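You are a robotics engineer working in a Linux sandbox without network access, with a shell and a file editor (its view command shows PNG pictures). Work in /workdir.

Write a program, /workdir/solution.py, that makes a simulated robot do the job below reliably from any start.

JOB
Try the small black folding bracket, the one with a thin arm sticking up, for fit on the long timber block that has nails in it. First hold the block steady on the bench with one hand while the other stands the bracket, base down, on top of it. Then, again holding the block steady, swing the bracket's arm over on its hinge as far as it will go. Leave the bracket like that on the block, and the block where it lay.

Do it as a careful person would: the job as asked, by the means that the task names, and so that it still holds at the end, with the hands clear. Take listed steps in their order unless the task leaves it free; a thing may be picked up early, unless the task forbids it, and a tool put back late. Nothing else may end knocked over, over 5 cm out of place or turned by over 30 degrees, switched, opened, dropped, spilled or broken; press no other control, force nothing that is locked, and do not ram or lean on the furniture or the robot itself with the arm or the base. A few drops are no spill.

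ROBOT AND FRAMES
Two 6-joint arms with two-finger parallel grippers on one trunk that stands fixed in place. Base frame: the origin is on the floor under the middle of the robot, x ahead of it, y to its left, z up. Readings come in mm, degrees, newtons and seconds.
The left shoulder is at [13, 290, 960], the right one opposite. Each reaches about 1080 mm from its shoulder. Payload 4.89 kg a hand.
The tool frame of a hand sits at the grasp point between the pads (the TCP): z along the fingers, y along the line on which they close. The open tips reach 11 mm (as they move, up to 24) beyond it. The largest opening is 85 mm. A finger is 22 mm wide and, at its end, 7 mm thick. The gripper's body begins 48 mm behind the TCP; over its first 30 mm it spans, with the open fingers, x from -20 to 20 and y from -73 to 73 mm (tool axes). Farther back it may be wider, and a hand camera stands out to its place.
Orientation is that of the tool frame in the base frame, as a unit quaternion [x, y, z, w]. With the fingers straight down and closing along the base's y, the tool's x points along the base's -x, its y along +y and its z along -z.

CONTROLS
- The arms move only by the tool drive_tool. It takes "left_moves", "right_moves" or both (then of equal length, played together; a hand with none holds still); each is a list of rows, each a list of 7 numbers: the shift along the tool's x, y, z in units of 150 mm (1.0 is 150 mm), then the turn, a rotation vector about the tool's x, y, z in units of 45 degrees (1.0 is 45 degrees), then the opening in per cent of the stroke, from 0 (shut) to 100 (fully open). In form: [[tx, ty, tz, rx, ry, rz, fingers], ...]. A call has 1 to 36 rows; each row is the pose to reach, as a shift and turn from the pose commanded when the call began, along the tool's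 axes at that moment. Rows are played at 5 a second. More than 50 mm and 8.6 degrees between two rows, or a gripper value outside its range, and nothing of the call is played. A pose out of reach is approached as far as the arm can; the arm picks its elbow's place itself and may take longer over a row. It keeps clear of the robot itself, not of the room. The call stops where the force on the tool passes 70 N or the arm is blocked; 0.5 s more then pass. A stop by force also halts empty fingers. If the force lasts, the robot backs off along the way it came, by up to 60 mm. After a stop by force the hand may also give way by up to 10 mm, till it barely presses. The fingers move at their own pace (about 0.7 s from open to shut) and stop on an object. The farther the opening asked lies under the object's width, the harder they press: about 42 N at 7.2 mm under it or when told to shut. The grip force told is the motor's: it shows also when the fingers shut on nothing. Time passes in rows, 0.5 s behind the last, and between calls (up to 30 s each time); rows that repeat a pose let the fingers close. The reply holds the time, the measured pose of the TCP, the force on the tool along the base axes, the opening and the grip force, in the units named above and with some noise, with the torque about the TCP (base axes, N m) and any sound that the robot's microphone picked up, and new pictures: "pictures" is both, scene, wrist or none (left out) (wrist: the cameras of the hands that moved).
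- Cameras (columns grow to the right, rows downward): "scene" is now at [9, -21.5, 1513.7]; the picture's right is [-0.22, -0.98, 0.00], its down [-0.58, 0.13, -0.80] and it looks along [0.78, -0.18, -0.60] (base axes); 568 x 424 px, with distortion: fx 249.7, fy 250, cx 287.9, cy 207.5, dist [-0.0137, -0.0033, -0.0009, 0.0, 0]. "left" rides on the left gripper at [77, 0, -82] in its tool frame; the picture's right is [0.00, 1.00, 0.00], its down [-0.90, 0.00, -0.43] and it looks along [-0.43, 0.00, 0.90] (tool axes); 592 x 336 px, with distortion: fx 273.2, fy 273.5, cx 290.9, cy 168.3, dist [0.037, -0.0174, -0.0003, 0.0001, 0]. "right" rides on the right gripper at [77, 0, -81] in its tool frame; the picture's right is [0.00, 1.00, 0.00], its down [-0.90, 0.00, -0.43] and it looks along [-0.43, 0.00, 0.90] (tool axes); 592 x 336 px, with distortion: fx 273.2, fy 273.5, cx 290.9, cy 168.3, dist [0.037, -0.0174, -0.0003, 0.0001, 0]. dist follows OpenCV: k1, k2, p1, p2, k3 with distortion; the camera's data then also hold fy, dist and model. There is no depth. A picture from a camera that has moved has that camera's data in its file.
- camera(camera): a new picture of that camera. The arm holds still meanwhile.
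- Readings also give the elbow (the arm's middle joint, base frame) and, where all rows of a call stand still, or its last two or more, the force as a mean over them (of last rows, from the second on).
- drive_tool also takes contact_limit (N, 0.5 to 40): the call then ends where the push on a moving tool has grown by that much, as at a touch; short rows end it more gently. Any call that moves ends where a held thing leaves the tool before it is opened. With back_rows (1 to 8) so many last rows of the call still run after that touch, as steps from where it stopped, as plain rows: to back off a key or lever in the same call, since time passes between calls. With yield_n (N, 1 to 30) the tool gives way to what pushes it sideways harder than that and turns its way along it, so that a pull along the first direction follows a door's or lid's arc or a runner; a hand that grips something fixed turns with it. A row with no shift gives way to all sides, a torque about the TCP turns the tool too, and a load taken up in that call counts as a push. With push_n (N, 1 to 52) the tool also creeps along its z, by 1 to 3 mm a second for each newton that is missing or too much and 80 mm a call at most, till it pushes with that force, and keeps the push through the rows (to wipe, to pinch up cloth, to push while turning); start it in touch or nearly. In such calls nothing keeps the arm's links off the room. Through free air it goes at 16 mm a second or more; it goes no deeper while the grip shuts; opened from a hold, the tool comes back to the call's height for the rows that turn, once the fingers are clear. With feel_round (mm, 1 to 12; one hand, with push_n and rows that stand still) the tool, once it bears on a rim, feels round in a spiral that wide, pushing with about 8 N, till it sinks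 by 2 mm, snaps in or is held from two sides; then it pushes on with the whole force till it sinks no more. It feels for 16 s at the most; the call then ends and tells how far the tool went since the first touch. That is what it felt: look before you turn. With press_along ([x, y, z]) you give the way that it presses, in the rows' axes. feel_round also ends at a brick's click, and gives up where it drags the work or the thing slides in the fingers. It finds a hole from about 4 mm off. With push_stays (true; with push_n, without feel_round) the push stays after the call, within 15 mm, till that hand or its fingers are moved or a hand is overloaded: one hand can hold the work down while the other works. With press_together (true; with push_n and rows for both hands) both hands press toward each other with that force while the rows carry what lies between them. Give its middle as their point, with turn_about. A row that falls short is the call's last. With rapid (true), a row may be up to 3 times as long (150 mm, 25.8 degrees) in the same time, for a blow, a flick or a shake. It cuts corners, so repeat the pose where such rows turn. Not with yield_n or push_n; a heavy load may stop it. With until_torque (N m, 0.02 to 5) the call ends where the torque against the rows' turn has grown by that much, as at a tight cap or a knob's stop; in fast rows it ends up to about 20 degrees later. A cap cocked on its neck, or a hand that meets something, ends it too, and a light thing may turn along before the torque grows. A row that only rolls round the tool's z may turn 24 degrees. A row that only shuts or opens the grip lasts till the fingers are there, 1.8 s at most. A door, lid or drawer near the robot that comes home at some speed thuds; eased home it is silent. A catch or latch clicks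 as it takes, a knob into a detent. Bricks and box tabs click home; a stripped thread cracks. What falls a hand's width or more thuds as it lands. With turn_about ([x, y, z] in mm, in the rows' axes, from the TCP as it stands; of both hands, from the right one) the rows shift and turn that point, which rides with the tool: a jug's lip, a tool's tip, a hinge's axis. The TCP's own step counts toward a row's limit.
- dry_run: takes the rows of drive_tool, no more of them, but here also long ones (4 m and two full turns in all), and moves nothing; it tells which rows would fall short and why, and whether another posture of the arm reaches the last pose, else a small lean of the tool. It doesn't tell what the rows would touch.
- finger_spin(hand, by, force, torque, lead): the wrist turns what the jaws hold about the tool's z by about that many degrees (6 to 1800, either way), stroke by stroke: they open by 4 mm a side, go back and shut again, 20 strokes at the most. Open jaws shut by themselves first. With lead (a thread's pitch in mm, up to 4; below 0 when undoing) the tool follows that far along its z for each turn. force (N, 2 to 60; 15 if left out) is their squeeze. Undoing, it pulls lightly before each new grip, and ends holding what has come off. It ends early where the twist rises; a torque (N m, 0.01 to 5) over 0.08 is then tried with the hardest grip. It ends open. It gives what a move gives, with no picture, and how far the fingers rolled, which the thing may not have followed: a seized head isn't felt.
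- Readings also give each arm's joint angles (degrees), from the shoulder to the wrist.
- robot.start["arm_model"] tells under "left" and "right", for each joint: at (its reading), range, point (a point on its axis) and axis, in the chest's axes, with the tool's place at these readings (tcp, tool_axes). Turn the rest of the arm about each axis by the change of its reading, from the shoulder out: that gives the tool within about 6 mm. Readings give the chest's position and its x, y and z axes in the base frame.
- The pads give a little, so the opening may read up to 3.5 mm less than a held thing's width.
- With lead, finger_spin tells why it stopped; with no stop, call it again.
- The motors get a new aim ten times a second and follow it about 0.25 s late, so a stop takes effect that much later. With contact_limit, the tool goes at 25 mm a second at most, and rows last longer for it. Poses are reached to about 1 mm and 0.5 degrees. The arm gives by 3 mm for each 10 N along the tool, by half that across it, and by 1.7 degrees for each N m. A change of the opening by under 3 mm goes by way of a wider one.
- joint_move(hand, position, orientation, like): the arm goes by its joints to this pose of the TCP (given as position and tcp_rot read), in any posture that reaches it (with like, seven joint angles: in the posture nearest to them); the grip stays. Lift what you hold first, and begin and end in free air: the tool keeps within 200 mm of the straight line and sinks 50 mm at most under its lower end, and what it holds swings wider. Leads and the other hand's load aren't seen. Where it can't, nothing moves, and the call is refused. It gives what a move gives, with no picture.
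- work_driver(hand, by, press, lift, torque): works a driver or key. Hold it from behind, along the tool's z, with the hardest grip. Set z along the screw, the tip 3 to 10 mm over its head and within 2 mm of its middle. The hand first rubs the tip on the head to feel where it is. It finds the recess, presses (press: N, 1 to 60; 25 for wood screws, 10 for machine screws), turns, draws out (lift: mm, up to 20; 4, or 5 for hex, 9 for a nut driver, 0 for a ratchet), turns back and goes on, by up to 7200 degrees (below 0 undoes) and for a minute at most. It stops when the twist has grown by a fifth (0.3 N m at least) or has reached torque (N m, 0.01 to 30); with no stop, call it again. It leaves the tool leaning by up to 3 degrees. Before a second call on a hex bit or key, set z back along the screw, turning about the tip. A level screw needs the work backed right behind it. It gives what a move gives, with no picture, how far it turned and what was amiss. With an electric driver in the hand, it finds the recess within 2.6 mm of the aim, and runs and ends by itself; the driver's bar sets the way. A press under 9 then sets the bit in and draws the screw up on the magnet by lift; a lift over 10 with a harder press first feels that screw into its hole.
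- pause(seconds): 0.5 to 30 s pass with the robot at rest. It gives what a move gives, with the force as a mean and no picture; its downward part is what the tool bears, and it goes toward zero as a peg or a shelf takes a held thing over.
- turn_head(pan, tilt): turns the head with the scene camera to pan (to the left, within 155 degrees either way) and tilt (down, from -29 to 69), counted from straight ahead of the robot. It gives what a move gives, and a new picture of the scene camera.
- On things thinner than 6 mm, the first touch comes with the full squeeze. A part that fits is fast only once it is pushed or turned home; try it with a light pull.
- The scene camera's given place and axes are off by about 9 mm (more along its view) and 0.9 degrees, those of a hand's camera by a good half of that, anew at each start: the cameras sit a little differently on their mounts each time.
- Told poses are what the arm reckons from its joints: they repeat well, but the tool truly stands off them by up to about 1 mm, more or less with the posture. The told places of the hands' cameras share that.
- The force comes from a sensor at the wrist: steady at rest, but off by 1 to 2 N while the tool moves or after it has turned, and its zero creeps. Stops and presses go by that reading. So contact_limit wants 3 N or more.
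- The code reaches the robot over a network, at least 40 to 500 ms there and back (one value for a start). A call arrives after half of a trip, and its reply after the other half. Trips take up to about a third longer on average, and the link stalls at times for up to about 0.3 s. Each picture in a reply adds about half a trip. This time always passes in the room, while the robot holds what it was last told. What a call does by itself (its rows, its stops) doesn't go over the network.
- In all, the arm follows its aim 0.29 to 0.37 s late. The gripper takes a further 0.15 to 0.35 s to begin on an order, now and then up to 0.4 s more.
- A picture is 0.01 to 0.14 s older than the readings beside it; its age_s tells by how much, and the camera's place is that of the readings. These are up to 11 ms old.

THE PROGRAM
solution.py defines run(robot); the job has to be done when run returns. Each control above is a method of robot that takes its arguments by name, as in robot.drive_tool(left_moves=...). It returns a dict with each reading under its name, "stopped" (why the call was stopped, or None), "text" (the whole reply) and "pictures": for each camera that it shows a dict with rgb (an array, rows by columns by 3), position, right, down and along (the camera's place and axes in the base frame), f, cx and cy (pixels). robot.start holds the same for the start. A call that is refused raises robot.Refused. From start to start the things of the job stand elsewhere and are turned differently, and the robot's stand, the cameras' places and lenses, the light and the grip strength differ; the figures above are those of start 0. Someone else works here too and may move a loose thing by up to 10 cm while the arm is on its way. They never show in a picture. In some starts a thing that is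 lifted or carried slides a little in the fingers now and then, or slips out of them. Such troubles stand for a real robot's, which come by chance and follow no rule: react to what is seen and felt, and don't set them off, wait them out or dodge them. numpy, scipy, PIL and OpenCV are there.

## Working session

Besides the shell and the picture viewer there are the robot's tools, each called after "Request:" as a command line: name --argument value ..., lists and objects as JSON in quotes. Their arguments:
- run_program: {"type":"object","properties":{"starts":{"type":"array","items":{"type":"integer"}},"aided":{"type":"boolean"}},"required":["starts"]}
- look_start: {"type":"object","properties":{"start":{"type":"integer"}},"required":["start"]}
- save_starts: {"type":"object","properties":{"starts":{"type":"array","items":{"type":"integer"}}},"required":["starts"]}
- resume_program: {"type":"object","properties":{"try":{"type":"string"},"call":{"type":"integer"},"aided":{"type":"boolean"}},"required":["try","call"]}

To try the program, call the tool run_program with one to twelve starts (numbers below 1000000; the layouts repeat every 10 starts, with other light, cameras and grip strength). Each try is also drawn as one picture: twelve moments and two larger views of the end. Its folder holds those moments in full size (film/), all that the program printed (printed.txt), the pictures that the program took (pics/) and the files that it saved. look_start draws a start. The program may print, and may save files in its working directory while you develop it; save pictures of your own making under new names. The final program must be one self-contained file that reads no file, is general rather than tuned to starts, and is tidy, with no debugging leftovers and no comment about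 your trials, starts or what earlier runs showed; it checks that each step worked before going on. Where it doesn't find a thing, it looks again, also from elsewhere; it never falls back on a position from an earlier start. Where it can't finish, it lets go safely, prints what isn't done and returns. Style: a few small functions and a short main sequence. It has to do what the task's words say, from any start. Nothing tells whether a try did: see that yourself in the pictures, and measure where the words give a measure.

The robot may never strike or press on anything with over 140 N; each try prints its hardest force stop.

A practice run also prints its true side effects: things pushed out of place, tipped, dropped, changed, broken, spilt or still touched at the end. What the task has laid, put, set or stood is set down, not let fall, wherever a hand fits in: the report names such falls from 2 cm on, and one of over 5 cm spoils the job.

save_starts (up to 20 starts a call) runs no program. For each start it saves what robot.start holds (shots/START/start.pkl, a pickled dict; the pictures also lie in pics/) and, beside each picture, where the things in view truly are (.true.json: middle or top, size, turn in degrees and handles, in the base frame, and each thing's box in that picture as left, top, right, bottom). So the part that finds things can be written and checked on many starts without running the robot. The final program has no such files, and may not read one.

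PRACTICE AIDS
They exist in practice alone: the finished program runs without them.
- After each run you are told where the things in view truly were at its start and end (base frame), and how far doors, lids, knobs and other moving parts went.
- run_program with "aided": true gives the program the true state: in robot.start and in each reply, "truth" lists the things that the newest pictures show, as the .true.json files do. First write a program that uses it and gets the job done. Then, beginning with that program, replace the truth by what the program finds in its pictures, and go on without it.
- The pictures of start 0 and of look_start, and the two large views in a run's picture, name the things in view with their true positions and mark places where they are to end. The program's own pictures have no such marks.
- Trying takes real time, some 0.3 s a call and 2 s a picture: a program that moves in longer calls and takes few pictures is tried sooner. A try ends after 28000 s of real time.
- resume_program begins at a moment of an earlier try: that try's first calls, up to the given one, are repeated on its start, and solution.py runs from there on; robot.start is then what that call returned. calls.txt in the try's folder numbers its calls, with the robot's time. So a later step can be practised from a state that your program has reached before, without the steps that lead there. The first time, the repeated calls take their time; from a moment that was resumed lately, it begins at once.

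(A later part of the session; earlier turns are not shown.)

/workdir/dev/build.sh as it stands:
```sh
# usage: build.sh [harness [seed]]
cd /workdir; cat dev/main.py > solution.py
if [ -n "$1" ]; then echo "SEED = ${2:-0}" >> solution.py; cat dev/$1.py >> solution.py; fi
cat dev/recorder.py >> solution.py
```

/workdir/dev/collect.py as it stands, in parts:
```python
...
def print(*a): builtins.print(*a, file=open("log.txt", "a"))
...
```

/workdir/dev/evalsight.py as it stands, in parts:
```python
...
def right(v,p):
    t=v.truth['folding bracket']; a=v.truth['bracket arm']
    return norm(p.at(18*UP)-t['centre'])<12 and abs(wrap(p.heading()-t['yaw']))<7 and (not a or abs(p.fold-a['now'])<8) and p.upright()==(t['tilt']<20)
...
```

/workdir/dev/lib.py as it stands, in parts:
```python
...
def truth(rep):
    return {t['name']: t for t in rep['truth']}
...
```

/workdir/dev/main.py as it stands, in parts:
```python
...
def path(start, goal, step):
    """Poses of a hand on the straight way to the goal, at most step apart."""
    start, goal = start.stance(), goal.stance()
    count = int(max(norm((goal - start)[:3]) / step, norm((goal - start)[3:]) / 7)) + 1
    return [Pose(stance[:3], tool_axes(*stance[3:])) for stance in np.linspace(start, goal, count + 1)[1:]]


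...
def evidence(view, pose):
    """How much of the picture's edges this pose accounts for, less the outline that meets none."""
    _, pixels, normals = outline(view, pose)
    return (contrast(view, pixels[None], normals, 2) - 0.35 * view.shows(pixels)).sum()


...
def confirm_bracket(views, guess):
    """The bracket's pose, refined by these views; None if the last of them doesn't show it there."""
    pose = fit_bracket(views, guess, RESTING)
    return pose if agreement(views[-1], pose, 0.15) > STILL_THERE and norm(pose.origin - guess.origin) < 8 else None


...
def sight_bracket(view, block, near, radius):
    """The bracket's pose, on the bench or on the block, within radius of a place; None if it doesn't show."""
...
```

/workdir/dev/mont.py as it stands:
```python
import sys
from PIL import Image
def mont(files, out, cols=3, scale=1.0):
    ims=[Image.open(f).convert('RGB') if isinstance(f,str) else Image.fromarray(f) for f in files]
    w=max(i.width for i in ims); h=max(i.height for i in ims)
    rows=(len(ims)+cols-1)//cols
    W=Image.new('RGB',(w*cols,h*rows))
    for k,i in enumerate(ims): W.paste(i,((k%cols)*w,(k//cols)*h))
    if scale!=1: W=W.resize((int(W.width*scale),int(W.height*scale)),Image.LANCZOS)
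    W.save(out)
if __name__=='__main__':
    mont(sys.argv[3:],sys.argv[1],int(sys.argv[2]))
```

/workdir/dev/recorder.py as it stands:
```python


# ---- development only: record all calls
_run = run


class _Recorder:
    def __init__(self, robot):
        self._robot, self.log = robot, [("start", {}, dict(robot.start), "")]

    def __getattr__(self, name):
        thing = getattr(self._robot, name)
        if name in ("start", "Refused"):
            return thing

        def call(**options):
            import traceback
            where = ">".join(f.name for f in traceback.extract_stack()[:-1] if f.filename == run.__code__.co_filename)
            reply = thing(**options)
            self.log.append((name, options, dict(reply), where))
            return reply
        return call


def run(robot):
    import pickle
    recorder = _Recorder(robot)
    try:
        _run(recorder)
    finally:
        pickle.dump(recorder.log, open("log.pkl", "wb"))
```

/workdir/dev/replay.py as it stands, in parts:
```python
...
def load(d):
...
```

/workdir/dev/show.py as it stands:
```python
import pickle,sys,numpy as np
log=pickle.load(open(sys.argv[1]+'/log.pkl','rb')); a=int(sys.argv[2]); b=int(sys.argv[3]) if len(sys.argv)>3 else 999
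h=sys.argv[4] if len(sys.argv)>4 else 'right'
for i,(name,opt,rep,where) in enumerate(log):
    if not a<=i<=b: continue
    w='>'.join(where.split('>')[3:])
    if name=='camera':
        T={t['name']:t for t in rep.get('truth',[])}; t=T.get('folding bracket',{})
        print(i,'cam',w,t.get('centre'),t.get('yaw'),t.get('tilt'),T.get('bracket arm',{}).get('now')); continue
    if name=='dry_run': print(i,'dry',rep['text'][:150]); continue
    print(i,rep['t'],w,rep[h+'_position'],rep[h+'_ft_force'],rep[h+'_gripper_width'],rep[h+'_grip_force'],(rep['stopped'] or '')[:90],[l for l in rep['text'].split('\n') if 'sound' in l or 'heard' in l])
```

```bash
cd /workdir; python3 dev/show.py runs/027_start101 20 91 right | cut -c1-190 | grep -v dry
```

```text
20 cam find_bracket>look_from>view [814.0, -55.0, 956.0] -133.0 90 3.2
21 146.0 find_bracket>close_view>look_at>look_from>move>follow [708.7, -69.9, 1115.8] [-0.4, 3.4, -1.6] 85.3 0.1  []
22 cam find_bracket>close_view>look_at>look_from>view [814.0, -55.0, 956.0] -133.0 90 3.2
27 177.6 right_bracket>drag>move>follow [834.5, -50.2, 1072.8] [-0.6, -1.7, -0.2] 0.0 14.2  []
28 182.9 right_bracket>drag>move>follow [834.1, -50.4, 999.2] [1.0, 0.6, 1.3] 0.0 14.0 stopped in row 22 (right hand): the force on the tool changed by as much as was asked; the []
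29 190.9 right_bracket>drag>press>follow [786.8, -158.3, 999.2] [1.7, 3.9, 10.6] 0.0 14.4  []
30 192.7 right_bracket>drag>shift>move>follow [786.5, -159.6, 1094.7] [0.4, 0.7, 0.0] 0.0 14.1  []
31 196.9 find_bracket>look_from>move>follow [560.8, -209.8, 1330.1] [-0.3, 6.1, -1.8] 85.3 0.0  []
32 cam find_bracket>look_from>view [767.0, -160.0, 956.0] -136.0 90 3.2
33 211.3 find_bracket>close_view>look_at>look_from>move>follow [660.4, -169.1, 1116.4] [0.1, 5.8, -0.9] 85.3 0.1  []
34 cam find_bracket>close_view>look_at>look_from>view [767.0, -160.0, 956.0] -136.0 90 3.2
36 226.5 right_bracket>fetch>move>follow [742.4, -175.4, 1118.8] [0.8, 1.8, -0.4] 85.3 0.1  []
37 228.8 right_bracket>fetch>pick>move>follow [742.3, -176.3, 1043.4] [0.5, 2.2, -0.4] 43.2 0.0  []
38 cam right_bracket>fetch>pick>view [767.0, -160.0, 956.0] -136.0 90 3.2
39 233.9 right_bracket>fetch>pick>move>follow [741.8, -175.6, 969.2] [0.3, 0.7, -0.4] 43.2 0.1  []
40 cam right_bracket>fetch>pick>view [767.0, -160.0, 956.0] -136.0 90 3.2
41 237.4 right_bracket>fetch>pick>grip>follow [741.5, -175.7, 969.7] [1.1, 0.4, 2.3] 26.8 23.6  []
42 239.8 right_bracket>fetch>move>follow [742.6, -176.3, 1099.0] [0.3, 0.8, -2.5] 26.8 24.3  []
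43 242.3 right_bracket>fetch>move>follow [705.2, -343.2, 1099.9] [0.0, 0.6, -2.9] 26.8 23.7  []
44 249.2 right_bracket>fetch>set_down>shift>move>follow [705.6, -344.2, 1005.2] [0.0, -0.8, -2.7] 26.8 23.8  []
45 252.6 right_bracket>fetch>set_down>shift>move>follow [704.7, -344.6, 969.8] [-0.3, 0.5, -2.2] 26.8 23.9 stopped in row 12 (right hand): the force on the tool changed by as much as was ask
46 255.0 right_bracket>fetch>set_down>let_go>grip>follow [705.0, -343.5, 969.8] [-0.4, 0.2, 0.3] 43.2 0.0  []
47 256.5 right_bracket>fetch>set_down>let_go>shift>move>follow [705.2, -343.6, 1044.3] [0.2, 0.1, -0.5] 43.2 0.1  []
48 260.4 find_bracket>look_from>move>follow [560.2, -209.8, 1328.5] [-0.4, 3.5, -1.0] 85.3 0.0  []
49 cam find_bracket>look_from>view [731.0, -326.0, 956.0] -136.0 90 3.3
50 282.7 find_bracket>close_view>look_at>look_from>move>follow [624.8, -332.0, 1115.9] [-0.6, 3.5, -1.1] 85.3 0.1  []
51 cam find_bracket>close_view>look_at>look_from>view [731.0, -326.0, 956.0] -136.0 90 3.3
52 291.4 right_bracket>tip_up>pick>move>follow [788.1, -427.3, 1021.0] [-0.9, 11.4, -5.3] 42.9 0.0  []
53 cam right_bracket>tip_up>pick>view [731.0, -326.0, 956.0] -136.0 90 3.3
54 296.6 right_bracket>tip_up>pick>move>follow [779.2, -374.8, 967.2] [-0.6, -0.4, -0.3] 42.9 0.0  []
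55 cam right_bracket>tip_up>pick>view [731.0, -326.0, 956.0] -136.0 90 3.3
56 300.1 right_bracket>tip_up>pick>grip>follow [779.5, -374.4, 967.7] [0.2, 0.2, -0.4] 24.4 23.9  []
57 306.9 right_bracket>tip_up>follow [698.8, -291.8, 1028.0] [0.5, -3.3, 4.9] 24.4 24.2  []
58 309.5 right_bracket>tip_up>let_go>grip>follow [699.5, -292.0, 1027.5] [0.0, -2.6, 3.7] 42.4 0.0  []
59 311.1 right_bracket>tip_up>let_go>shift>move>follow [642.4, -273.5, 1071.4] [0.4, -2.9, 3.3] 42.4 0.0  []
60 314.3 find_bracket>look_from>move>follow [558.4, -209.1, 1329.5] [0.5, -7.7, 4.4] 85.3 0.1  []
61 cam find_bracket>look_from>view [709.0, -300.0, 958.0] -136.0 0 3.2
62 320.9 find_bracket>close_view>look_at>look_from>move>follow [595.4, -298.2, 1131.6] [0.7, -8.0, 5.5] 85.3 0.0  []
63 cam find_bracket>close_view>look_at>look_from>view [709.0, -300.0, 958.0] -136.0 0 3.2
65 326.6 pick>move>follow [689.9, -317.9, 1089.5] [1.2, -10.5, 5.4] 42.9 0.0  []
66 cam pick>view [709.0, -300.0, 958.0] -136.0 0 3.2
67 331.8 pick>move>follow [712.4, -296.0, 1022.2] [0.4, 0.3, 0.5] 42.9 0.0  []
68 cam pick>view [709.0, -300.0, 958.0] -136.0 0 3.2
69 335.6 pick>grip>follow [712.6, -296.2, 1022.0] [-0.6, -0.6, 1.6] 8.1 24.3  []
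70 337.9 carry>bring>move>follow [712.4, -296.8, 1152.2] [-0.1, -0.3, -2.6] 8.1 23.7  []
71 cam carry>bring>view [709.0, -300.0, 1086.0] -137.0 3 -0.0
72 343.6 carry>bring>move>follow [728.1, 53.8, 1155.2] [0.0, -0.5, -2.4] 8.1 24.1  []
73 cam carry>bring>view [722.0, 48.0, 1088.0] -140.0 0 -0.0
74 348.1 carry>bring>move>follow [727.8, 53.5, 1107.6] [0.1, -0.1, -2.8] 8.1 23.9  []
75 cam carry>bring>view [721.0, 48.0, 1041.0] -140.0 0 -0.0
76 352.8 carry>bring>move>follow [727.5, 52.6, 1093.8] [0.5, 0.6, -0.2] 8.1 24.0 stopped in row 10 (right hand): the force on the tool changed by as much as was asked; the []
77 cam carry>bring>view [721.0, 47.0, 1028.0] -140.0 0 0.5
78 356.4 carry>let_go>grip>follow [727.1, 52.5, 1094.1] [0.2, -0.3, 0.6] 42.4 0.0  []
79 357.9 carry>let_go>shift>move>follow [705.8, 34.5, 1163.5] [-0.2, 0.4, -0.2] 42.4 0.1  []
80 360.5 find_bracket>close_view>look_at>look_from>move>follow [608.5, 57.2, 1200.4] [0.2, 2.9, -1.1] 85.3 0.1  []
81 cam find_bracket>close_view>look_at>look_from>view [721.0, 47.0, 1028.0] -140.0 0 0.5
83 364.9 push_arm_over>move>follow [747.0, 69.5, 1181.1] [0.5, 0.3, 0.3] 0.0 19.3  []
84 366.7 push_arm_over>move>follow [738.5, 63.4, 1129.3] [-0.1, 0.1, 0.5] 0.0 19.6  []
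85 373.1 push_arm_over>follow [695.6, 26.4, 1075.9] [0.4, 0.6, 0.6] 0.0 19.2 stopped in row 27 (right hand): the force on the tool changed by as much as was asked; the []
86 374.9 push_arm_over>shift>move>follow [695.7, 26.9, 1156.0] [0.2, 0.5, -0.3] 0.0 19.7  []
87 377.4 find_bracket>close_view>look_at>look_from>move>follow [608.3, 58.0, 1200.5] [0.6, 2.8, -1.2] 85.3 0.1  []
88 cam find_bracket>close_view>look_at>look_from>view [721.0, 47.0, 1028.0] -139.0 0 55.0
89 380.0 shift>move>follow [608.4, 58.0, 1200.3] [0.4, 3.0, -1.2] 85.3 0.2  []
90 382.8 move>follow [560.1, -208.7, 1331.3] [-0.5, 2.9, -1.3] 85.3 0.0  []
91 384.7 shift>move>follow [560.5, -208.6, 1330.9] [0.0, 2.9, -1.3] 85.3 0.1  []
```

```bash
cd /workdir; cat dev/evalsight.py | head -60; ls -la /tmp/*.pkl
```

```text
import sys,time,os; os.environ['OMP_NUM_THREADS']=os.environ['OPENBLAS_NUM_THREADS']='1'; sys.path.insert(0,'/workdir/dev')
from replay import *
cv2.setNumThreads(1)
from multiprocessing import Pool
def fix(v):
    w=View(dict(v.told,rgb=v.rgb),v.opening,v.mount); w.truth=v.truth; w.tool=v.tool; w.where=v.where; return w
def right(v,p):
    t=v.truth['folding bracket']; a=v.truth['bracket arm']
    return norm(p.at(18*UP)-t['centre'])<12 and abs(wrap(p.heading()-t['yaw']))<7 and (not a or abs(p.fold-a['now'])<8) and p.upright()==(t['tilt']<20)
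def one(s):
    v=fix(s['view']); pos,axes=v.frame(); t=time.process_time()
    near,rad=(np.array([13,-290,960.]),1000) if s['kind']=='look' else (pos+300*axes[2],150)
    p=sight_bracket(v,s['block'],near,rad)
    vis=any(right(v,c[3]) and v.shows(outline(v,c[3])[1]).mean()>0.9 for c in s['C'])
    return s['run'],s['i'],s['kind'],vis,p and right(v,p),p and round(agreement(v,p),2),round(time.process_time()-t),p
if __name__=='__main__':
    D=pickle.load(open('/tmp/c2.pkl','rb'))
    with Pool(2) as p: R=p.map(one,D,1)
    pickle.dump(R,open('/tmp/r2.pkl','wb'))
    for r in R:
        if r[3] and not r[4] or r[4] is not None and not r[4]: print(r[:7])
    print(sum(bool(r[4]) for r in R),len(R),np.percentile([r[6] for r in R if r[4]],[50,75,90]),np.percentile([r[5] for r in R if r[4]],[0,5,25]))
-rw-r--r-- 1 agent agent  98775636 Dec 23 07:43 /tmp/c1.pkl
-rw-r--r-- 1 agent agent  99837759 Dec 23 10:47 /tmp/c2.pkl
-rw-r--r-- 1 agent agent  42884844 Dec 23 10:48 /tmp/f2.pkl
-rw-r--r-- 1 agent agent     33126 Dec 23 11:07 /tmp/r2.pkl
-rw-r--r-- 1 agent agent 347535551 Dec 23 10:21 /tmp/set.pkl
```

```bash
cd /workdir; cat > dev/evalpairs.py <<'E'
import sys,time,os,glob; os.environ['OMP_NUM_THREADS']=os.environ['OPENBLAS_NUM_THREADS']='1'; sys.path.insert(0,'/workdir/dev')
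from evalsight import *
def run_one(d):
    try: V,block=load(d)
    except Exception as e: return []
    if block is None: return []
    ks=sorted(V); out=[]
    for a,b in zip(ks,ks[1:]):
        far,view=V[a],V[b]
        if not(far.where.endswith('find_bracket>look_from>view') and 'close_view' in view.where): continue
        if 'folding bracket' not in view.truth or 'bracket arm' not in view.truth: continue
        if len(out)>=4: break
        guess=sight_bracket(far,block,np.array([13,-290,960.]),1000)
        if not guess: out.append((d,a,'nofar')); continue
        br=sight_bracket(view,block,guess.origin,150)
        if not br: out.append((d,a,'noclose')); continue
        fits=br,confirm_bracket([far,view],guess) or br
        best=max(fits,key=lambda f:evidence(far,f)+evidence(view,f))
        moved=norm(np.array(far.truth['folding bracket']['centre'])-view.truth['folding bracket']['centre'])
        out.append((d,a,right(view,br),right(view,best),best is not br,round(moved)))
    print(out,flush=True)
    return out
if __name__=='__main__':
    runs=[d.split('/')[-1] for d in sorted(glob.glob('/workdir/runs/02[0-7]_*')+glob.glob('/workdir/runs/01[89]_*')) if os.path.exists(d+'/log.pkl')]
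    with Pool(2) as p: R=sum(p.map(run_one,runs,1),[])
    ok=[r for r in R if len(r)>3]
    print('TOTAL',len(R),len(ok),sum(r[2] for r in ok),sum(r[3] for r in ok),[r for r in R if len(r)==3 or not r[3] or not r[2]])
E
nohup python3 dev/evalpairs.py > /tmp/pairs.txt 2>&1 &
sleep 570; wc -l /tmp/pairs.txt; tail -2 /tmp/pairs.txt
```

```text
22 /tmp/pairs.txt
[('023_start100', 20, np.True_, np.True_, False, 0), ('023_start100', 35, np.True_, np.True_, True, 0)]
[('022_start205', 20, np.True_, np.True_, True, 0), ('022_start205', 31, np.True_, np.True_, True, 0), ('022_start205', 44, np.True_, np.True_, True, 0), ('022_start205', 57, np.True_, np.True_, True, 0)]
```

```bash
sleep 575; wc -l /tmp/pairs.txt; tail -1 /tmp/pairs.txt
```

```text
35 /tmp/pairs.txt
[('025_start103', 20, np.True_, np.True_, True, 0), ('025_start103', 35, np.True_, np.True_, False, 0), ('025_start103', 52, np.True_, np.True_, True, 0), ('025_start103', 64, np.True_, np.True_, False, 0)]
```

```bash
for i in $(seq 57); do grep -q TOTAL /tmp/pairs.txt && break; sleep 10; done; wc -l /tmp/pairs.txt; tail -1 /tmp/pairs.txt | sed 's/np\.//g'
```

```text
44 /tmp/pairs.txt
TOTAL 108 101 100 101 [('018_start118', 34, 'nofar'), ('018_start118', 42, 'nofar'), ('018_start118', 46, 'nofar'), ('021_start205', 20, 'noclose'), ('021_start205', 34, 'noclose'), ('021_start205', 51, 'noclose'), ('023_start101', 37, 'noclose'), ('025_start106', 35, False_, True_, True, 1)]
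```

```bash
cd /workdir; sh dev/build.sh dropper 2
```

```text
(no output)
```

Request:
run_program --starts '[110,111,112,113,114,115,116,117,118,109]' --aided true

```text
start 110: the program ran to its end; ended at 142 s after 65 calls; force stops 0; side effects: none; picture: runs/028_start110/film.png
truly, at the start (base frame, mm): timber block middle [642.0, 71.0, 975.0], turned -73.0 degrees; folding bracket middle [637.0, -175.0, 958.0], turned 112.0 degrees; bracket arm middle [645.0, -195.0, 995.0], turned to 0.0 degrees (shut 0.0, open 55.0); started nail middle [613.0, 167.0, 1017.0], slid to 0.0 (shut 0.0, open 28.0); rusty nail middle [668.0, -15.0, 998.0], slid to 0.0 (shut 0.0, open 30.0); beech dowel middle [639.0, 80.0, 1010.0], slid to 0.0 (shut 0.0, open 25.0)
truly, at the end (base frame, mm): timber block middle [642.0, 71.0, 975.0], turned -73.0 degrees; folding bracket middle [659.0, 39.0, 1028.0], turned -118.0 degrees; bracket arm middle [660.0, 40.0, 1035.0], turned to 55.0 degrees (shut 0.0, open 55.0); started nail middle [613.0, 166.0, 1017.0], slid to 0.0 (shut 0.0, open 28.0); beech dowel middle [639.0, 80.0, 1010.0], slid to 0.0 (shut 0.0, open 25.0); rusty nail middle [668.0, -15.0, 998.0], slid to 0.0 (shut 0.0, open 30.0); orange flat screwdriver middle [880.0, 48.0, 953.0], turned -86.0 degrees; broad plastic scraper middle [876.0, 247.0, 942.0], turned -87.0 degrees; shaft handwheel middle [1000.0, 97.0, 1019.0], turned to -0.0 degrees (shut 0.0, open 360.0)
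truly, parts that move: bracket arm turns from 0 (shut) to 55 (open) degrees: 0 at the start, 0 to 55 on the way, 55 at the end; started nail slides from 0 (shut) to 28 (open) mm: 0 at the start, 0 to 0 on the way, 0 at the end; rusty nail slides from 0 (shut) to 30 (open) mm: 0 at the start, 0 to 0 on the way, 0 at the end; beech dowel slides from 0 (shut) to 25 (open) mm: 0 at the start, 0 to 0 on the way, 0 at the end; shaft handwheel turns from 0 (shut) to 360 (open) degrees: -0 at the start, -0 to -0 on the way, -0 at the end; gearbox cover slides from -1 (shut) to 1 (open) mm: 0 at the start, 0 to 0 on the way, 0 at the end; filler pipe turns from 0 (shut) to 180 (open) degrees: 0 at the start, 0 to 0 on the way, 0 at the end; hex cover bolt turns from 0 (shut) to 180 (open) degrees: 0 at the start, 0 to 0 on the way, 0 at the end
harness: dropping 1 rows before the end of 19

start 111: the program ran to its end; ended at 165 s after 65 calls; force stops 0; side effects: none; picture: runs/028_start111/film.png
truly, at the start (base frame, mm): timber block middle [719.0, 83.0, 975.0], turned -94.0 degrees; folding bracket middle [806.0, -144.0, 958.0], turned -116.0 degrees; bracket arm middle [815.0, -124.0, 995.0], turned to 0.0 degrees (shut 0.0, open 55.0); beech dowel middle [720.0, 93.0, 1010.0], slid to 0.0 (shut 0.0, open 25.0); rusty nail middle [712.0, -7.0, 998.0], slid to 0.0 (shut 0.0, open 30.0); started nail middle [727.0, 183.0, 1017.0], slid to 0.0 (shut 0.0, open 28.0)
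truly, at the end (base frame, mm): timber block middle [719.0, 83.0, 975.0], turned -95.0 degrees; folding bracket middle [720.0, 47.0, 1028.0], turned -140.0 degrees; bracket arm middle [720.0, 48.0, 1035.0], turned to 55.0 degrees (shut 0.0, open 55.0); started nail middle [727.0, 183.0, 1017.0], slid to 0.0 (shut 0.0, open 28.0); beech dowel middle [720.0, 93.0, 1010.0], slid to 0.0 (shut 0.0, open 25.0); rusty nail middle [712.0, -7.0, 998.0], slid to 0.0 (shut 0.0, open 30.0); broad plastic scraper middle [926.0, 248.0, 942.0], turned -87.0 degrees; orange flat screwdriver middle [930.0, 48.0, 953.0], turned -86.0 degrees; shaft handwheel middle [1050.0, 97.0, 1019.0], turned to -0.0 degrees (shut 0.0, open 360.0)
truly, parts that move: bracket arm turns from 0 (shut) to 55 (open) degrees: 0 at the start, 0 to 55 on the way, 55 at the end; beech dowel slides from 0 (shut) to 25 (open) mm: 0 at the start, 0 to 0 on the way, 0 at the end; rusty nail slides from 0 (shut) to 30 (open) mm: 0 at the start, 0 to 0 on the way, 0 at the end; started nail slides from 0 (shut) to 28 (open) mm: 0 at the start, 0 to 0 on the way, 0 at the end; shaft handwheel turns from 0 (shut) to 360 (open) degrees: -0 at the start, -0 to -0 on the way, -0 at the end; gearbox cover slides from -1 (shut) to 1 (open) mm: 0 at the start, 0 to 0 on the way, 0 at the end; hex cover bolt turns from 0 (shut) to 180 (open) degrees: 0 at the start, 0 to 0 on the way, 0 at the end; socket cap screw turns from 0 (shut) to 360 (open) degrees: 0 at the start, 0 to 0 on the way, 0 at the end
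harness: dropping 1 rows before the end of 9

start 112: the program ran to its end; ended at 386 s after 121 calls; force stops 0; side effects: none; picture: runs/028_start112/film.png
truly, at the start (base frame, mm): timber block middle [636.0, 166.0, 975.0], turned 101.0 degrees; folding bracket middle [703.0, -189.0, 958.0], turned -56.0 degrees; bracket arm middle [690.0, -171.0, 995.0], turned to 0.0 degrees (shut 0.0, open 55.0); beech dowel middle [638.0, 156.0, 1010.0], slid to 0.0 (shut 0.0, open 25.0); started nail middle [654.0, 68.0, 1017.0], slid to 0.0 (shut 0.0, open 28.0); rusty nail middle [619.0, 254.0, 998.0], slid to 0.0 (shut 0.0, open 30.0)
truly, at the end (base frame, mm): timber block middle [636.0, 166.0, 975.0], turned 100.0 degrees; folding bracket middle [643.0, 105.0, 1028.0], turned 56.0 degrees; bracket arm middle [642.0, 104.0, 1035.0], turned to 55.0 degrees (shut 0.0, open 55.0); rusty nail middle [620.0, 255.0, 998.0], slid to 0.0 (shut 0.0, open 30.0); beech dowel middle [638.0, 156.0, 1010.0], slid to 0.0 (shut 0.0, open 25.0); started nail middle [655.0, 68.0, 1017.0], slid to 0.0 (shut 0.0, open 28.0); broad plastic scraper middle [826.0, 248.0, 942.0], turned -87.0 degrees; orange flat screwdriver middle [830.0, 48.0, 953.0], turned -86.0 degrees; shaft handwheel middle [950.0, 97.0, 1019.0], turned to -0.0 degrees (shut 0.0, open 360.0); socket cap screw middle [898.0, -246.0, 1037.0], turned to 0.0 degrees (shut 0.0, open 360.0)
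truly, parts that move: bracket arm turns from 0 (shut) to 55 (open) degrees: 0 at the start, 0 to 55 on the way, 55 at the end; beech dowel slides from 0 (shut) to 25 (open) mm: 0 at the start, 0 to 0 on the way, 0 at the end; started nail slides from 0 (shut) to 28 (open) mm: 0 at the start, 0 to 0 on the way, 0 at the end; rusty nail slides from 0 (shut) to 30 (open) mm: 0 at the start, 0 to 0 on the way, 0 at the end; socket cap screw turns from 0 (shut) to 360 (open) degrees: 0 at the start, 0 to 0 on the way, 0 at the end; shaft handwheel turns from 0 (shut) to 360 (open) degrees: -0 at the start, -0 to -0 on the way, -0 at the end; gearbox cover slides from -1 (shut) to 1 (open) mm: 0 at the start, 0 to 0 on the way, 0 at the end; filler pipe turns from 0 (shut) to 180 (open) degrees: 0 at the start, 0 to 0 on the way, 0 at the end
harness: dropping 5 rows before the end of 17
The bracket lies on its side.
The bracket lies on its side.
The bracket lies on its side.
The bracket lies on its side.
The bracket lies on its side.

start 113: the program ran to its end; ended at 439 s after 180 calls; force stops 0; side effects: none; picture: runs/028_start113/film.png
truly, at the start (base frame, mm): timber block middle [745.0, 36.0, 975.0], turned 91.0 degrees; folding bracket middle [653.0, -283.0, 958.0], turned 32.0 degrees; bracket arm middle [635.0, -295.0, 995.0], turned to 0.0 degrees (shut 0.0, open 55.0); beech dowel middle [745.0, 26.0, 1010.0], slid to 0.0 (shut 0.0, open 25.0); started nail middle [746.0, -64.0, 1017.0], slid to 0.0 (shut 0.0, open 28.0); rusty nail middle [744.0, 126.0, 998.0], slid to 0.0 (shut 0.0, open 30.0)
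truly, at the end (base frame, mm): timber block middle [745.0, 36.0, 975.0], turned 91.0 degrees; folding bracket middle [741.0, -25.0, 1028.0], turned 46.0 degrees; bracket arm middle [741.0, -26.0, 1035.0], turned to 55.0 degrees (shut 0.0, open 55.0); rusty nail middle [744.0, 126.0, 998.0], slid to 0.0 (shut 0.0, open 30.0); beech dowel middle [745.0, 26.0, 1010.0], slid to 0.0 (shut 0.0, open 25.0); started nail middle [746.0, -64.0, 1017.0], slid to 0.1 (shut 0.0, open 28.0); broad plastic scraper middle [876.0, 198.0, 942.0], turned -87.0 degrees; orange flat screwdriver middle [880.0, -2.0, 953.0], turned -86.0 degrees; shaft handwheel middle [1000.0, 47.0, 1019.0], turned to -0.0 degrees (shut 0.0, open 360.0); hex cover bolt middle [946.0, -182.0, 1037.0], turned to 0.0 degrees (shut 0.0, open 180.0)
truly, parts that move: bracket arm turns from 0 (shut) to 55 (open) degrees: 0 at the start, 0 to 55 on the way, 55 at the end; beech dowel slides from 0 (shut) to 25 (open) mm: 0 at the start, 0 to 0 on the way, 0 at the end; started nail slides from 0 (shut) to 28 (open) mm: 0 at the start, 0 to 0.1 on the way, 0.1 at the end; rusty nail slides from 0 (shut) to 30 (open) mm: 0 at the start, 0 to 0 on the way, 0 at the end; shaft handwheel turns from 0 (shut) to 360 (open) degrees: -0 at the start, -0 to -0 on the way, -0 at the end; hex cover bolt turns from 0 (shut) to 180 (open) degrees: 0 at the start, 0 to 0 on the way, 0 at the end; gearbox cover slides from -1 (shut) to 1 (open) mm: 0 at the start, 0 to 0 on the way, 0 at the end; filler pipe turns from 0 (shut) to 180 (open) degrees: 0 at the start, 0 to 0 on the way, 0 at the end
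harness: dropping 2 rows before the end of 11
The bracket lies on its side.
The bracket lies on its side.
The bracket lies on its side.
The bracket lies on its side.
The bracket lies on its side.
The bracket lies on its side.
The bracket slipped out of the fingers.
The bracket lies on its side.
The bracket lies on its side.

start 114: the program ran to its end; ended at 176 s after 65 calls; force stops 0; side effects: none; picture: runs/028_start114/film.png
truly, at the start (base frame, mm): timber block middle [712.0, 244.0, 975.0], turned -81.0 degrees; folding bracket middle [781.0, -189.0, 958.0], turned 37.0 degrees; bracket arm middle [763.0, -202.0, 995.0], turned to 0.0 degrees (shut 0.0, open 55.0); black combination spanner middle [876.0, -184.0, 942.0], turned -84.0 degrees
truly, at the end (base frame, mm): timber block middle [712.0, 244.0, 975.0], turned -81.0 degrees; folding bracket middle [713.0, 197.0, 1028.0], turned 54.0 degrees; bracket arm middle [712.0, 197.0, 1035.0], turned to 55.0 degrees (shut 0.0, open 55.0); started nail middle [697.0, 343.0, 1017.0], slid to 0.0 (shut 0.0, open 28.0); beech dowel middle [711.0, 254.0, 1010.0], slid to 0.0 (shut 0.0, open 25.0); rusty nail middle [726.0, 155.0, 998.0], slid to 0.0 (shut 0.0, open 30.0); broad plastic scraper middle [876.0, 247.0, 942.0], turned -87.0 degrees; orange flat screwdriver middle [880.0, 48.0, 953.0], turned -86.0 degrees; microfibre cloth middle [1003.0, 497.0, 943.0], its own corners [[838.0, 666.0, 944.0], [835.0, 343.0, 943.0], [1158.0, 334.0, 944.0], [1161.0, 658.0, 943.0]], 100% lying open; shaft handwheel middle [1000.0, 97.0, 1019.0], turned to -0.0 degrees (shut 0.0, open 360.0)
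truly, parts that move: bracket arm turns from 0 (shut) to 55 (open) degrees: 0 at the start, 0 to 55 on the way, 55 at the end; beech dowel slides from 0 (shut) to 25 (open) mm: 0 at the start, 0 to 0 on the way, 0 at the end; rusty nail slides from 0 (shut) to 30 (open) mm: 0 at the start, 0 to 0 on the way, 0 at the end; started nail slides from 0 (shut) to 28 (open) mm: 0 at the start, 0 to 0 on the way, 0 at the end; shaft handwheel turns from 0 (shut) to 360 (open) degrees: -0 at the start, -0 to -0 on the way, -0 at the end; hex cover bolt turns from 0 (shut) to 180 (open) degrees: 0 at the start, 0 to 0 on the way, 0 at the end; socket cap screw turns from 0 (shut) to 360 (open) degrees: 0 at the start, 0 to 0 on the way, 0 at the end; gearbox cover slides from -1 (shut) to 1 (open) mm: 0 at the start, 0 to 0 on the way, 0 at the end
harness: dropping 2 rows before the end of 16

start 115: the program ran to its end; ended at 338 s after 124 calls; force stops 0; side effects: none; picture: runs/028_start115/film.png
truly, at the start (base frame, mm): timber block middle [633.0, 191.0, 975.0], turned 91.0 degrees; folding bracket middle [557.0, -285.0, 958.0], turned 69.0 degrees; bracket arm middle [549.0, -306.0, 995.0], turned to 0.0 degrees (shut 0.0, open 55.0); started nail middle [634.0, 91.0, 1017.0], slid to 0.0 (shut 0.0, open 28.0); beech dowel middle [633.0, 181.0, 1010.0], slid to 0.0 (shut 0.0, open 25.0)
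truly, at the end (base frame, mm): timber block middle [633.0, 191.0, 975.0], turned 91.0 degrees; folding bracket middle [628.0, 129.0, 1028.0], turned 46.0 degrees; bracket arm middle [627.0, 129.0, 1035.0], turned to 55.0 degrees (shut 0.0, open 55.0); rusty nail middle [632.0, 281.0, 998.0], slid to 0.0 (shut 0.0, open 30.0); beech dowel middle [633.0, 181.0, 1010.0], slid to 0.0 (shut 0.0, open 25.0); started nail middle [634.0, 91.0, 1017.0], slid to 0.0 (shut 0.0, open 28.0); broad plastic scraper middle [826.0, 247.0, 942.0], turned -87.0 degrees; orange flat screwdriver middle [830.0, 48.0, 953.0], turned -86.0 degrees; shaft handwheel middle [950.0, 97.0, 1019.0], turned to -0.0 degrees (shut 0.0, open 360.0); microfibre cloth middle [953.0, 497.0, 943.0], its own corners [[788.0, 666.0, 944.0], [785.0, 343.0, 943.0], [1108.0, 334.0, 944.0], [1111.0, 658.0, 943.0]], 100% lying open; socket cap screw middle [898.0, -246.0, 1037.0], turned to 0.0 degrees (shut 0.0, open 360.0)
truly, parts that move: bracket arm turns from 0 (shut) to 55 (open) degrees: 0 at the start, 0 to 55 on the way, 55 at the end; started nail slides from 0 (shut) to 28 (open) mm: 0 at the start, 0 to 0 on the way, 0 at the end; beech dowel slides from 0 (shut) to 25 (open) mm: 0 at the start, 0 to 0 on the way, 0 at the end; rusty nail slides from 0 (shut) to 30 (open) mm: 0 at the start, 0 to 0 on the way, 0 at the end; socket cap screw turns from 0 (shut) to 360 (open) degrees: 0 at the start, 0 to 0 on the way, 0 at the end; shaft handwheel turns from 0 (shut) to 360 (open) degrees: -0 at the start, -0 to -0 on the way, -0 at the end; hex cover bolt turns from 0 (shut) to 180 (open) degrees: 0 at the start, 0 to 0 on the way, 0 at the end; split pin slides from 0 (shut) to 26 (open) mm: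 -0 at the start, -0 to -0 on the way, -0 at the end
harness: dropping 4 rows before the end of 17
The bracket lies on its side.
The bracket lies on its side.
The bracket lies on its side.
The bracket lies on its side.
The bracket lies on its side.

start 116: the program ran to its end; ended at 105 s after 64 calls; force stops 0; side effects: none; picture: runs/028_start116/film.png
truly, at the start (base frame, mm): timber block middle [666.0, 222.0, 975.0], turned -65.0 degrees; folding bracket middle [633.0, -78.0, 958.0], turned 131.0 degrees; bracket arm middle [648.0, -94.0, 995.0], turned to 0.0 degrees (shut 0.0, open 55.0); started nail middle [623.0, 312.0, 1017.0], slid to 0.0 (shut 0.0, open 28.0); beech dowel middle [662.0, 231.0, 1010.0], slid to 0.0 (shut 0.0, open 25.0); rusty nail middle [705.0, 141.0, 998.0], slid to 0.0 (shut 0.0, open 30.0)
truly, at the end (base frame, mm): timber block middle [666.0, 222.0, 975.0], turned -65.0 degrees; folding bracket middle [686.0, 192.0, 1028.0], turned -110.0 degrees; bracket arm middle [686.0, 193.0, 1035.0], turned to 55.0 degrees (shut 0.0, open 55.0); started nail middle [623.0, 312.0, 1017.0], slid to 0.0 (shut 0.0, open 28.0); beech dowel middle [662.0, 231.0, 1010.0], slid to -0.0 (shut 0.0, open 25.0); rusty nail middle [705.0, 141.0, 998.0], slid to 0.0 (shut 0.0, open 30.0); broad plastic scraper middle [826.0, 248.0, 942.0], turned -87.0 degrees; orange flat screwdriver middle [830.0, 48.0, 953.0], turned -86.0 degrees; socket cap screw middle [898.0, -246.0, 1037.0], turned to 0.0 degrees (shut 0.0, open 360.0); shaft handwheel middle [950.0, 97.0, 1019.0], turned to -0.0 degrees (shut 0.0, open 360.0)
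truly, parts that move: bracket arm turns from 0 (shut) to 55 (open) degrees: 0 at the start, 0 to 55 on the way, 55 at the end; started nail slides from 0 (shut) to 28 (open) mm: 0 at the start, 0 to 0 on the way, 0 at the end; beech dowel slides from 0 (shut) to 25 (open) mm: 0 at the start, 0 to 0 on the way, -0 at the end; rusty nail slides from 0 (shut) to 30 (open) mm: 0 at the start, 0 to 0 on the way, 0 at the end; socket cap screw turns from 0 (shut) to 360 (open) degrees: 0 at the start, 0 to 0 on the way, 0 at the end; shaft handwheel turns from 0 (shut) to 360 (open) degrees: -0 at the start, -0 to -0 on the way, -0 at the end; gearbox cover slides from -1 (shut) to 1 (open) mm: 0 at the start, 0 to 0 on the way, 0 at the end; filler pipe turns from 0 (shut) to 180 (open) degrees: 0 at the start, 0 to 0 on the way, 0 at the end

start 117: the program ran to its end; ended at 249 s after 113 calls; force stops 0; side effects: none; picture: runs/028_start117/film.png
truly, at the start (base frame, mm): timber block middle [694.0, 121.0, 975.0], turned -59.0 degrees; folding bracket middle [714.0, -401.0, 958.0], turned -123.0 degrees; bracket arm middle [726.0, -383.0, 995.0], turned to 0.0 degrees (shut 0.0, open 55.0); started nail middle [643.0, 207.0, 1017.0], slid to 0.0 (shut 0.0, open 28.0)
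truly, at the end (base frame, mm): timber block middle [693.0, 121.0, 975.0], turned -59.0 degrees; folding bracket middle [713.0, 81.0, 1028.0], turned 77.0 degrees; bracket arm middle [713.0, 80.0, 1035.0], turned to 55.0 degrees (shut 0.0, open 55.0); started nail middle [642.0, 207.0, 1017.0], slid to 0.0 (shut 0.0, open 28.0); beech dowel middle [688.0, 129.0, 1010.0], slid to 0.0 (shut 0.0, open 25.0); broad plastic scraper middle [876.0, 198.0, 942.0], turned -87.0 degrees; orange flat screwdriver middle [880.0, -2.0, 953.0], turned -86.0 degrees; shaft handwheel middle [1000.0, 47.0, 1019.0], turned to -0.0 degrees (shut 0.0, open 360.0)
truly, parts that move: bracket arm turns from 0 (shut) to 55 (open) degrees: 0 at the start, 0 to 55 on the way, 55 at the end; started nail slides from 0 (shut) to 28 (open) mm: 0 at the start, 0 to 0 on the way, 0 at the end; beech dowel slides from 0 (shut) to 25 (open) mm: 0 at the start, 0 to 0 on the way, 0 at the end; rusty nail slides from 0 (shut) to 30 (open) mm: 0 at the start, 0 to 0 on the way, -0 at the end; shaft handwheel turns from 0 (shut) to 360 (open) degrees: -0 at the start, -0 to -0 on the way, -0 at the end; gearbox cover slides from -1 (shut) to 1 (open) mm: 0 at the start, 0 to 0 on the way, 0 at the end; filler pipe turns from 0 (shut) to 180 (open) degrees: 0 at the start, 0 to 0 on the way, 0 at the end; socket cap screw turns from 0 (shut) to 360 (open) degrees: 0 at the start, 0 to 0 on the way, 0 at the end
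harness: dropping 5 rows before the end of 20
The bracket lies on its side.
The bracket was not gripped; looking again.
The bracket lies on its side.
The bracket lies on its side.
The bracket lies on its side.

start 118: the program ran to its end; ended at 176 s after 46 calls; force stops 0; side effects: fold bracket tipped; fold bracket was dropped, not set down; picture: runs/028_start118/film.png
truly, at the start (base frame, mm): timber block middle [701.0, 261.0, 975.0], turned 61.0 degrees; folding bracket middle [636.0, -355.0, 958.0], turned -87.0 degrees; bracket arm middle [635.0, -333.0, 995.0], turned to 0.0 degrees (shut 0.0, open 55.0); started nail middle [653.0, 173.0, 1017.0], slid to 0.0 (shut 0.0, open 28.0); black combination spanner middle [876.0, -234.0, 942.0], turned -84.0 degrees; beech dowel middle [696.0, 252.0, 1010.0], slid to 0.0 (shut 0.0, open 25.0); gearbox cover middle [990.0, -240.0, 1028.0], slid to 0.0 (shut -1.0, open 1.0)
truly, at the end (base frame, mm): timber block middle [701.0, 261.0, 975.0], turned 61.0 degrees; folding bracket middle [697.0, 93.0, 989.0], turned 15.0 degrees; bracket arm middle [676.0, 56.0, 991.0], turned to 1.6 degrees (shut 0.0, open 55.0); rusty nail middle [745.0, 340.0, 998.0], slid to 0.0 (shut 0.0, open 30.0); beech dowel middle [697.0, 253.0, 1010.0], slid to 0.0 (shut 0.0, open 25.0); started nail middle [653.0, 174.0, 1017.0], slid to 0.3 (shut 0.0, open 28.0); broad plastic scraper middle [876.0, 197.0, 942.0], turned -87.0 degrees; microfibre cloth middle [1003.0, 447.0, 943.0], its own corners [[838.0, 616.0, 944.0], [835.0, 293.0, 943.0], [1158.0, 284.0, 944.0], [1161.0, 608.0, 943.0]], 100% lying open; orange flat screwdriver middle [880.0, -2.0, 953.0], turned -86.0 degrees; shaft handwheel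 middle [1000.0, 47.0, 1019.0], turned to -0.0 degrees (shut 0.0, open 360.0)
truly, parts that move: bracket arm turns from 0 (shut) to 55 (open) degrees: 0 at the start, 0 to 2.5 on the way, 1.6 at the end; started nail slides from 0 (shut) to 28 (open) mm: 0 at the start, 0 to 0.4 on the way, 0.3 at the end; beech dowel slides from 0 (shut) to 25 (open) mm: 0 at the start, 0 to 0 on the way, 0 at the end; gearbox cover slides from -1 (shut) to 1 (open) mm: 0 at the start, 0 to 0 on the way, 0 at the end; rusty nail slides from 0 (shut) to 30 (open) mm: 0 at the start, 0 to 0 on the way, 0 at the end; shaft handwheel turns from 0 (shut) to 360 (open) degrees: -0 at the start, -0 to -0 on the way, -0 at the end; socket cap screw turns from 0 (shut) to 360 (open) degrees: 0 at the start, 0 to 0 on the way, 0 at the end; hex cover bolt turns from 0 (shut) to 180 (open) degrees: 0 at the start, 0 to 0 on the way, 0 at the end
harness: dropping 2 rows before the end of 22
Not done: the bracket is not to be seen, so it is neither on the block nor folded

start 109: the program ran to its end; ended at 176 s after 46 calls; force stops 0; side effects: fold bracket tipped; fold bracket on the floor; fold bracket was dropped, not set down; picture: runs/028_start109/film.png
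truly, at the start (base frame, mm): timber block middle [711.0, 98.0, 975.0], turned 105.0 degrees; folding bracket middle [741.0, -139.0, 958.0], turned 45.0 degrees; bracket arm middle [726.0, -155.0, 995.0], turned to 0.0 degrees (shut 0.0, open 55.0); started nail middle [737.0, 1.0, 1017.0], slid to 0.0 (shut 0.0, open 28.0); beech dowel middle [714.0, 88.0, 1010.0], slid to 0.0 (shut 0.0, open 25.0)
truly, at the end (base frame, mm): timber block middle [711.0, 98.0, 975.0], turned 105.0 degrees; rusty nail middle [688.0, 185.0, 998.0], slid to 0.0 (shut 0.0, open 30.0); beech dowel middle [714.0, 88.0, 1010.0], slid to 0.0 (shut 0.0, open 25.0); started nail middle [737.0, 1.0, 1017.0], slid to 0.2 (shut 0.0, open 28.0); broad plastic scraper middle [926.0, 197.0, 942.0], turned -87.0 degrees; orange flat screwdriver middle [930.0, -2.0, 953.0], turned -86.0 degrees; shaft handwheel middle [1050.0, 47.0, 1019.0], turned to -0.0 degrees (shut 0.0, open 360.0)
truly, parts that move: bracket arm turns from 0 (shut) to 55 (open) degrees: 0 at the start, 0 to 27.4 on the way, 27.4 at the end; started nail slides from 0 (shut) to 28 (open) mm: 0 at the start, 0 to 0.2 on the way, 0.2 at the end; beech dowel slides from 0 (shut) to 25 (open) mm: 0 at the start, 0 to 0 on the way, 0 at the end; rusty nail slides from 0 (shut) to 30 (open) mm: 0 at the start, 0 to 0 on the way, 0 at the end; shaft handwheel turns from 0 (shut) to 360 (open) degrees: -0 at the start, -0 to -0 on the way, -0 at the end; socket cap screw turns from 0 (shut) to 360 (open) degrees: 0 at the start, 0 to 0 on the way, 0 at the end; gearbox cover slides from -1 (shut) to 1 (open) mm: 0 at the start, 0 to 0 on the way, 0 at the end; filler pipe turns from 0 (shut) to 180 (open) degrees: 0 at the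 start, 0 to 0 on the way, 0 at the end
harness: dropping 2 rows before the end of 8
Not done: the bracket is not to be seen, so it is neither on the block nor folded
```

```bash
cd /workdir; cat dev/story.py; python3 dev/story.py '028_start11[2357]' | cut -c1-200
```

```text
import pickle,sys,glob,numpy as np
for d in sorted(sum((glob.glob('/workdir/runs/'+p) for p in sys.argv[1:]),[])):
    log=pickle.load(open(d+'/log.pkl','rb')); o=[]; last=None
    for i,(n,opt,r,w) in enumerate(log):
        f=[x for x in w.split('>') if x in('fetch','tip_up','pick','carry','bring','set_down','close_view','find_bracket','push_arm_over','hold_block','withdraw')]
        tag='/'.join(x.replace('_bracket','') for x in f)
        if n=='camera' and 'hold_block' not in w:
            T={t['name']:t for t in r.get('truth',[])}; t=T.get('folding bracket')
            now=t and f"{[round(v) for v in t['centre']]}y{t['yaw']:.0f} t{t['tilt']} f{T.get('bracket arm',{}).get('now')}".replace(', ',',')
            if now!=last and 'bring' not in w: o.append(f"{i} {tag} {now}")
            last=now
        if n=='drive_tool' and 'hold_block' not in w:
            s=r['stopped'] or ''
            if s and 'set_down' not in w and 'bring' not in w and 'push_arm' not in w or 'left the' in s or 'blocked' in s: o.append(f"{i} {tag} STOP {s[15:70]}")
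            if 'short' in r['text']: o.append(f"{i} {tag} SHORT")
            if w.endswith('pick>grip>follow'): o.append(f"{i} grip {r['right_gripper_width']}")
    print(d.split('/')[-1],' | '.join(o))
028_start112 20 find [703,-189,958]y-56 t0 f0.0 | 28 grip 7.9 | 35 find [683,-11,956]y25 t90 f4.3 | 40  STOP 22 (right hand): the force on the tool changed by as mu | 49  STOP 22 (right hand): the for
028_start113 20 find [653,-283,958]y32 t0 f0.0 | 28 grip 7.9 | 35 find [649,-27,956]y63 t90 f3.2 | 40  STOP 22 (right hand): the force on the tool changed by as mu | 44 find [679,-127,956]y85 t90 f3.2
028_start115 20 find [557,-285,958]y69 t0 f0.0 | 28 grip 8.1 | 35 find [665,-3,956]y10 t90 f1.1 | 41  STOP 22 (right hand): the force on the tool changed by as mu | 45 find [665,-4,956]y10 t90 f1.1 | 
028_start117 20 find [714,-401,958]y-123 t0 f0.0 | 28 grip 8.0 | 35 find [659,-16,956]y-50 t90 f10.3 | 42 fetch/pick STOP 7 (right hand): the force on the tool changed by as muc | 46 find [659,-16,956
```

```bash
cd /workdir; python3 dev/show.py runs/028_start118 28 50 right | cut -c1-190; cat > /tmp/b.py <<'E'
import sys,glob; sys.path.insert(0,'/workdir/dev')
from replay import *
V,block=load('028_start118')
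ks=[k for k in sorted(V) if k>33][:4]
from PIL import Image
ims=[V[j].rgb.astype(np.uint8) for j in ks]
Image.fromarray(np.vstack([np.hstack(ims[:2]),np.hstack(ims[2:4])])).save('/workdir/m1.png')
E
python3 /tmp/b.py
```

```text
28 44.7 pick>grip>follow [634.4, -341.8, 1023.1] [0.2, 0.3, -0.4] 7.9 42.5  []
29 46.6 carry>bring>move>follow [634.8, -341.7, 1153.6] [-0.3, 0.4, -2.9] 7.9 42.7  []
30 cam carry>bring>view [636.0, -355.0, 1089.0] -86.0 0 -0.0
31 51.7 carry>follow [653.4, 158.1, 1153.6] [1.3, 3.1, -6.4] 7.9 43.2  []
32 53.8 carry>let_go>grip>follow [652.9, 157.7, 1153.4] [1.4, 3.2, -4.0] 43.1 0.1  []
33 54.9 carry>let_go>shift>move>follow [621.5, 154.5, 1221.4] [1.2, 3.7, -4.5] 43.1 0.0  []
34 57.8 find_bracket>look_from>move>follow [559.5, -209.6, 1331.1] [1.1, 3.2, -3.4] 85.1 0.0  []
35 cam find_bracket>look_from>view [696.0, 93.0, 990.0] 16.0 112 2.4
36 90.5 find_bracket>look_from>move>follow [672.5, 62.1, 1250.2] [1.4, 4.2, -5.7] 85.1 0.0  []
37 cam find_bracket>look_from>view [696.0, 93.0, 990.0] 16.0 112 2.2
38 117.6 find_bracket>look_from>move>follow [562.2, -401.3, 1280.4] [1.1, 3.3, -3.6] 85.1 0.0  []
39 cam find_bracket>look_from>view [696.0, 93.0, 989.0] 16.0 112 2.0
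40 135.7 find_bracket>look_from>move>follow [560.6, -79.1, 1280.5] [1.3, 3.8, -5.2] 85.1 0.2  []
41 cam find_bracket>look_from>view [696.0, 93.0, 989.0] 16.0 112 1.9
42 156.5 find_bracket>look_from>move>follow [449.6, -250.4, 1280.3] [1.1, 2.8, -3.5] 85.1 0.0  []
43 cam find_bracket>look_from>view [696.0, 93.0, 989.0] 15.0 112 1.8
44 172.8 shift>move>follow [449.9, -249.9, 1280.2] [1.2, 2.5, -3.5] 85.1 0.2  []
45 174.3 move>follow [560.1, -210.6, 1329.6] [1.1, 2.8, -3.6] 85.1 0.0  []
46 175.8 shift>move>follow [560.5, -210.5, 1329.3] [1.4, 2.7, -3.8] 85.1 0.1  []
```

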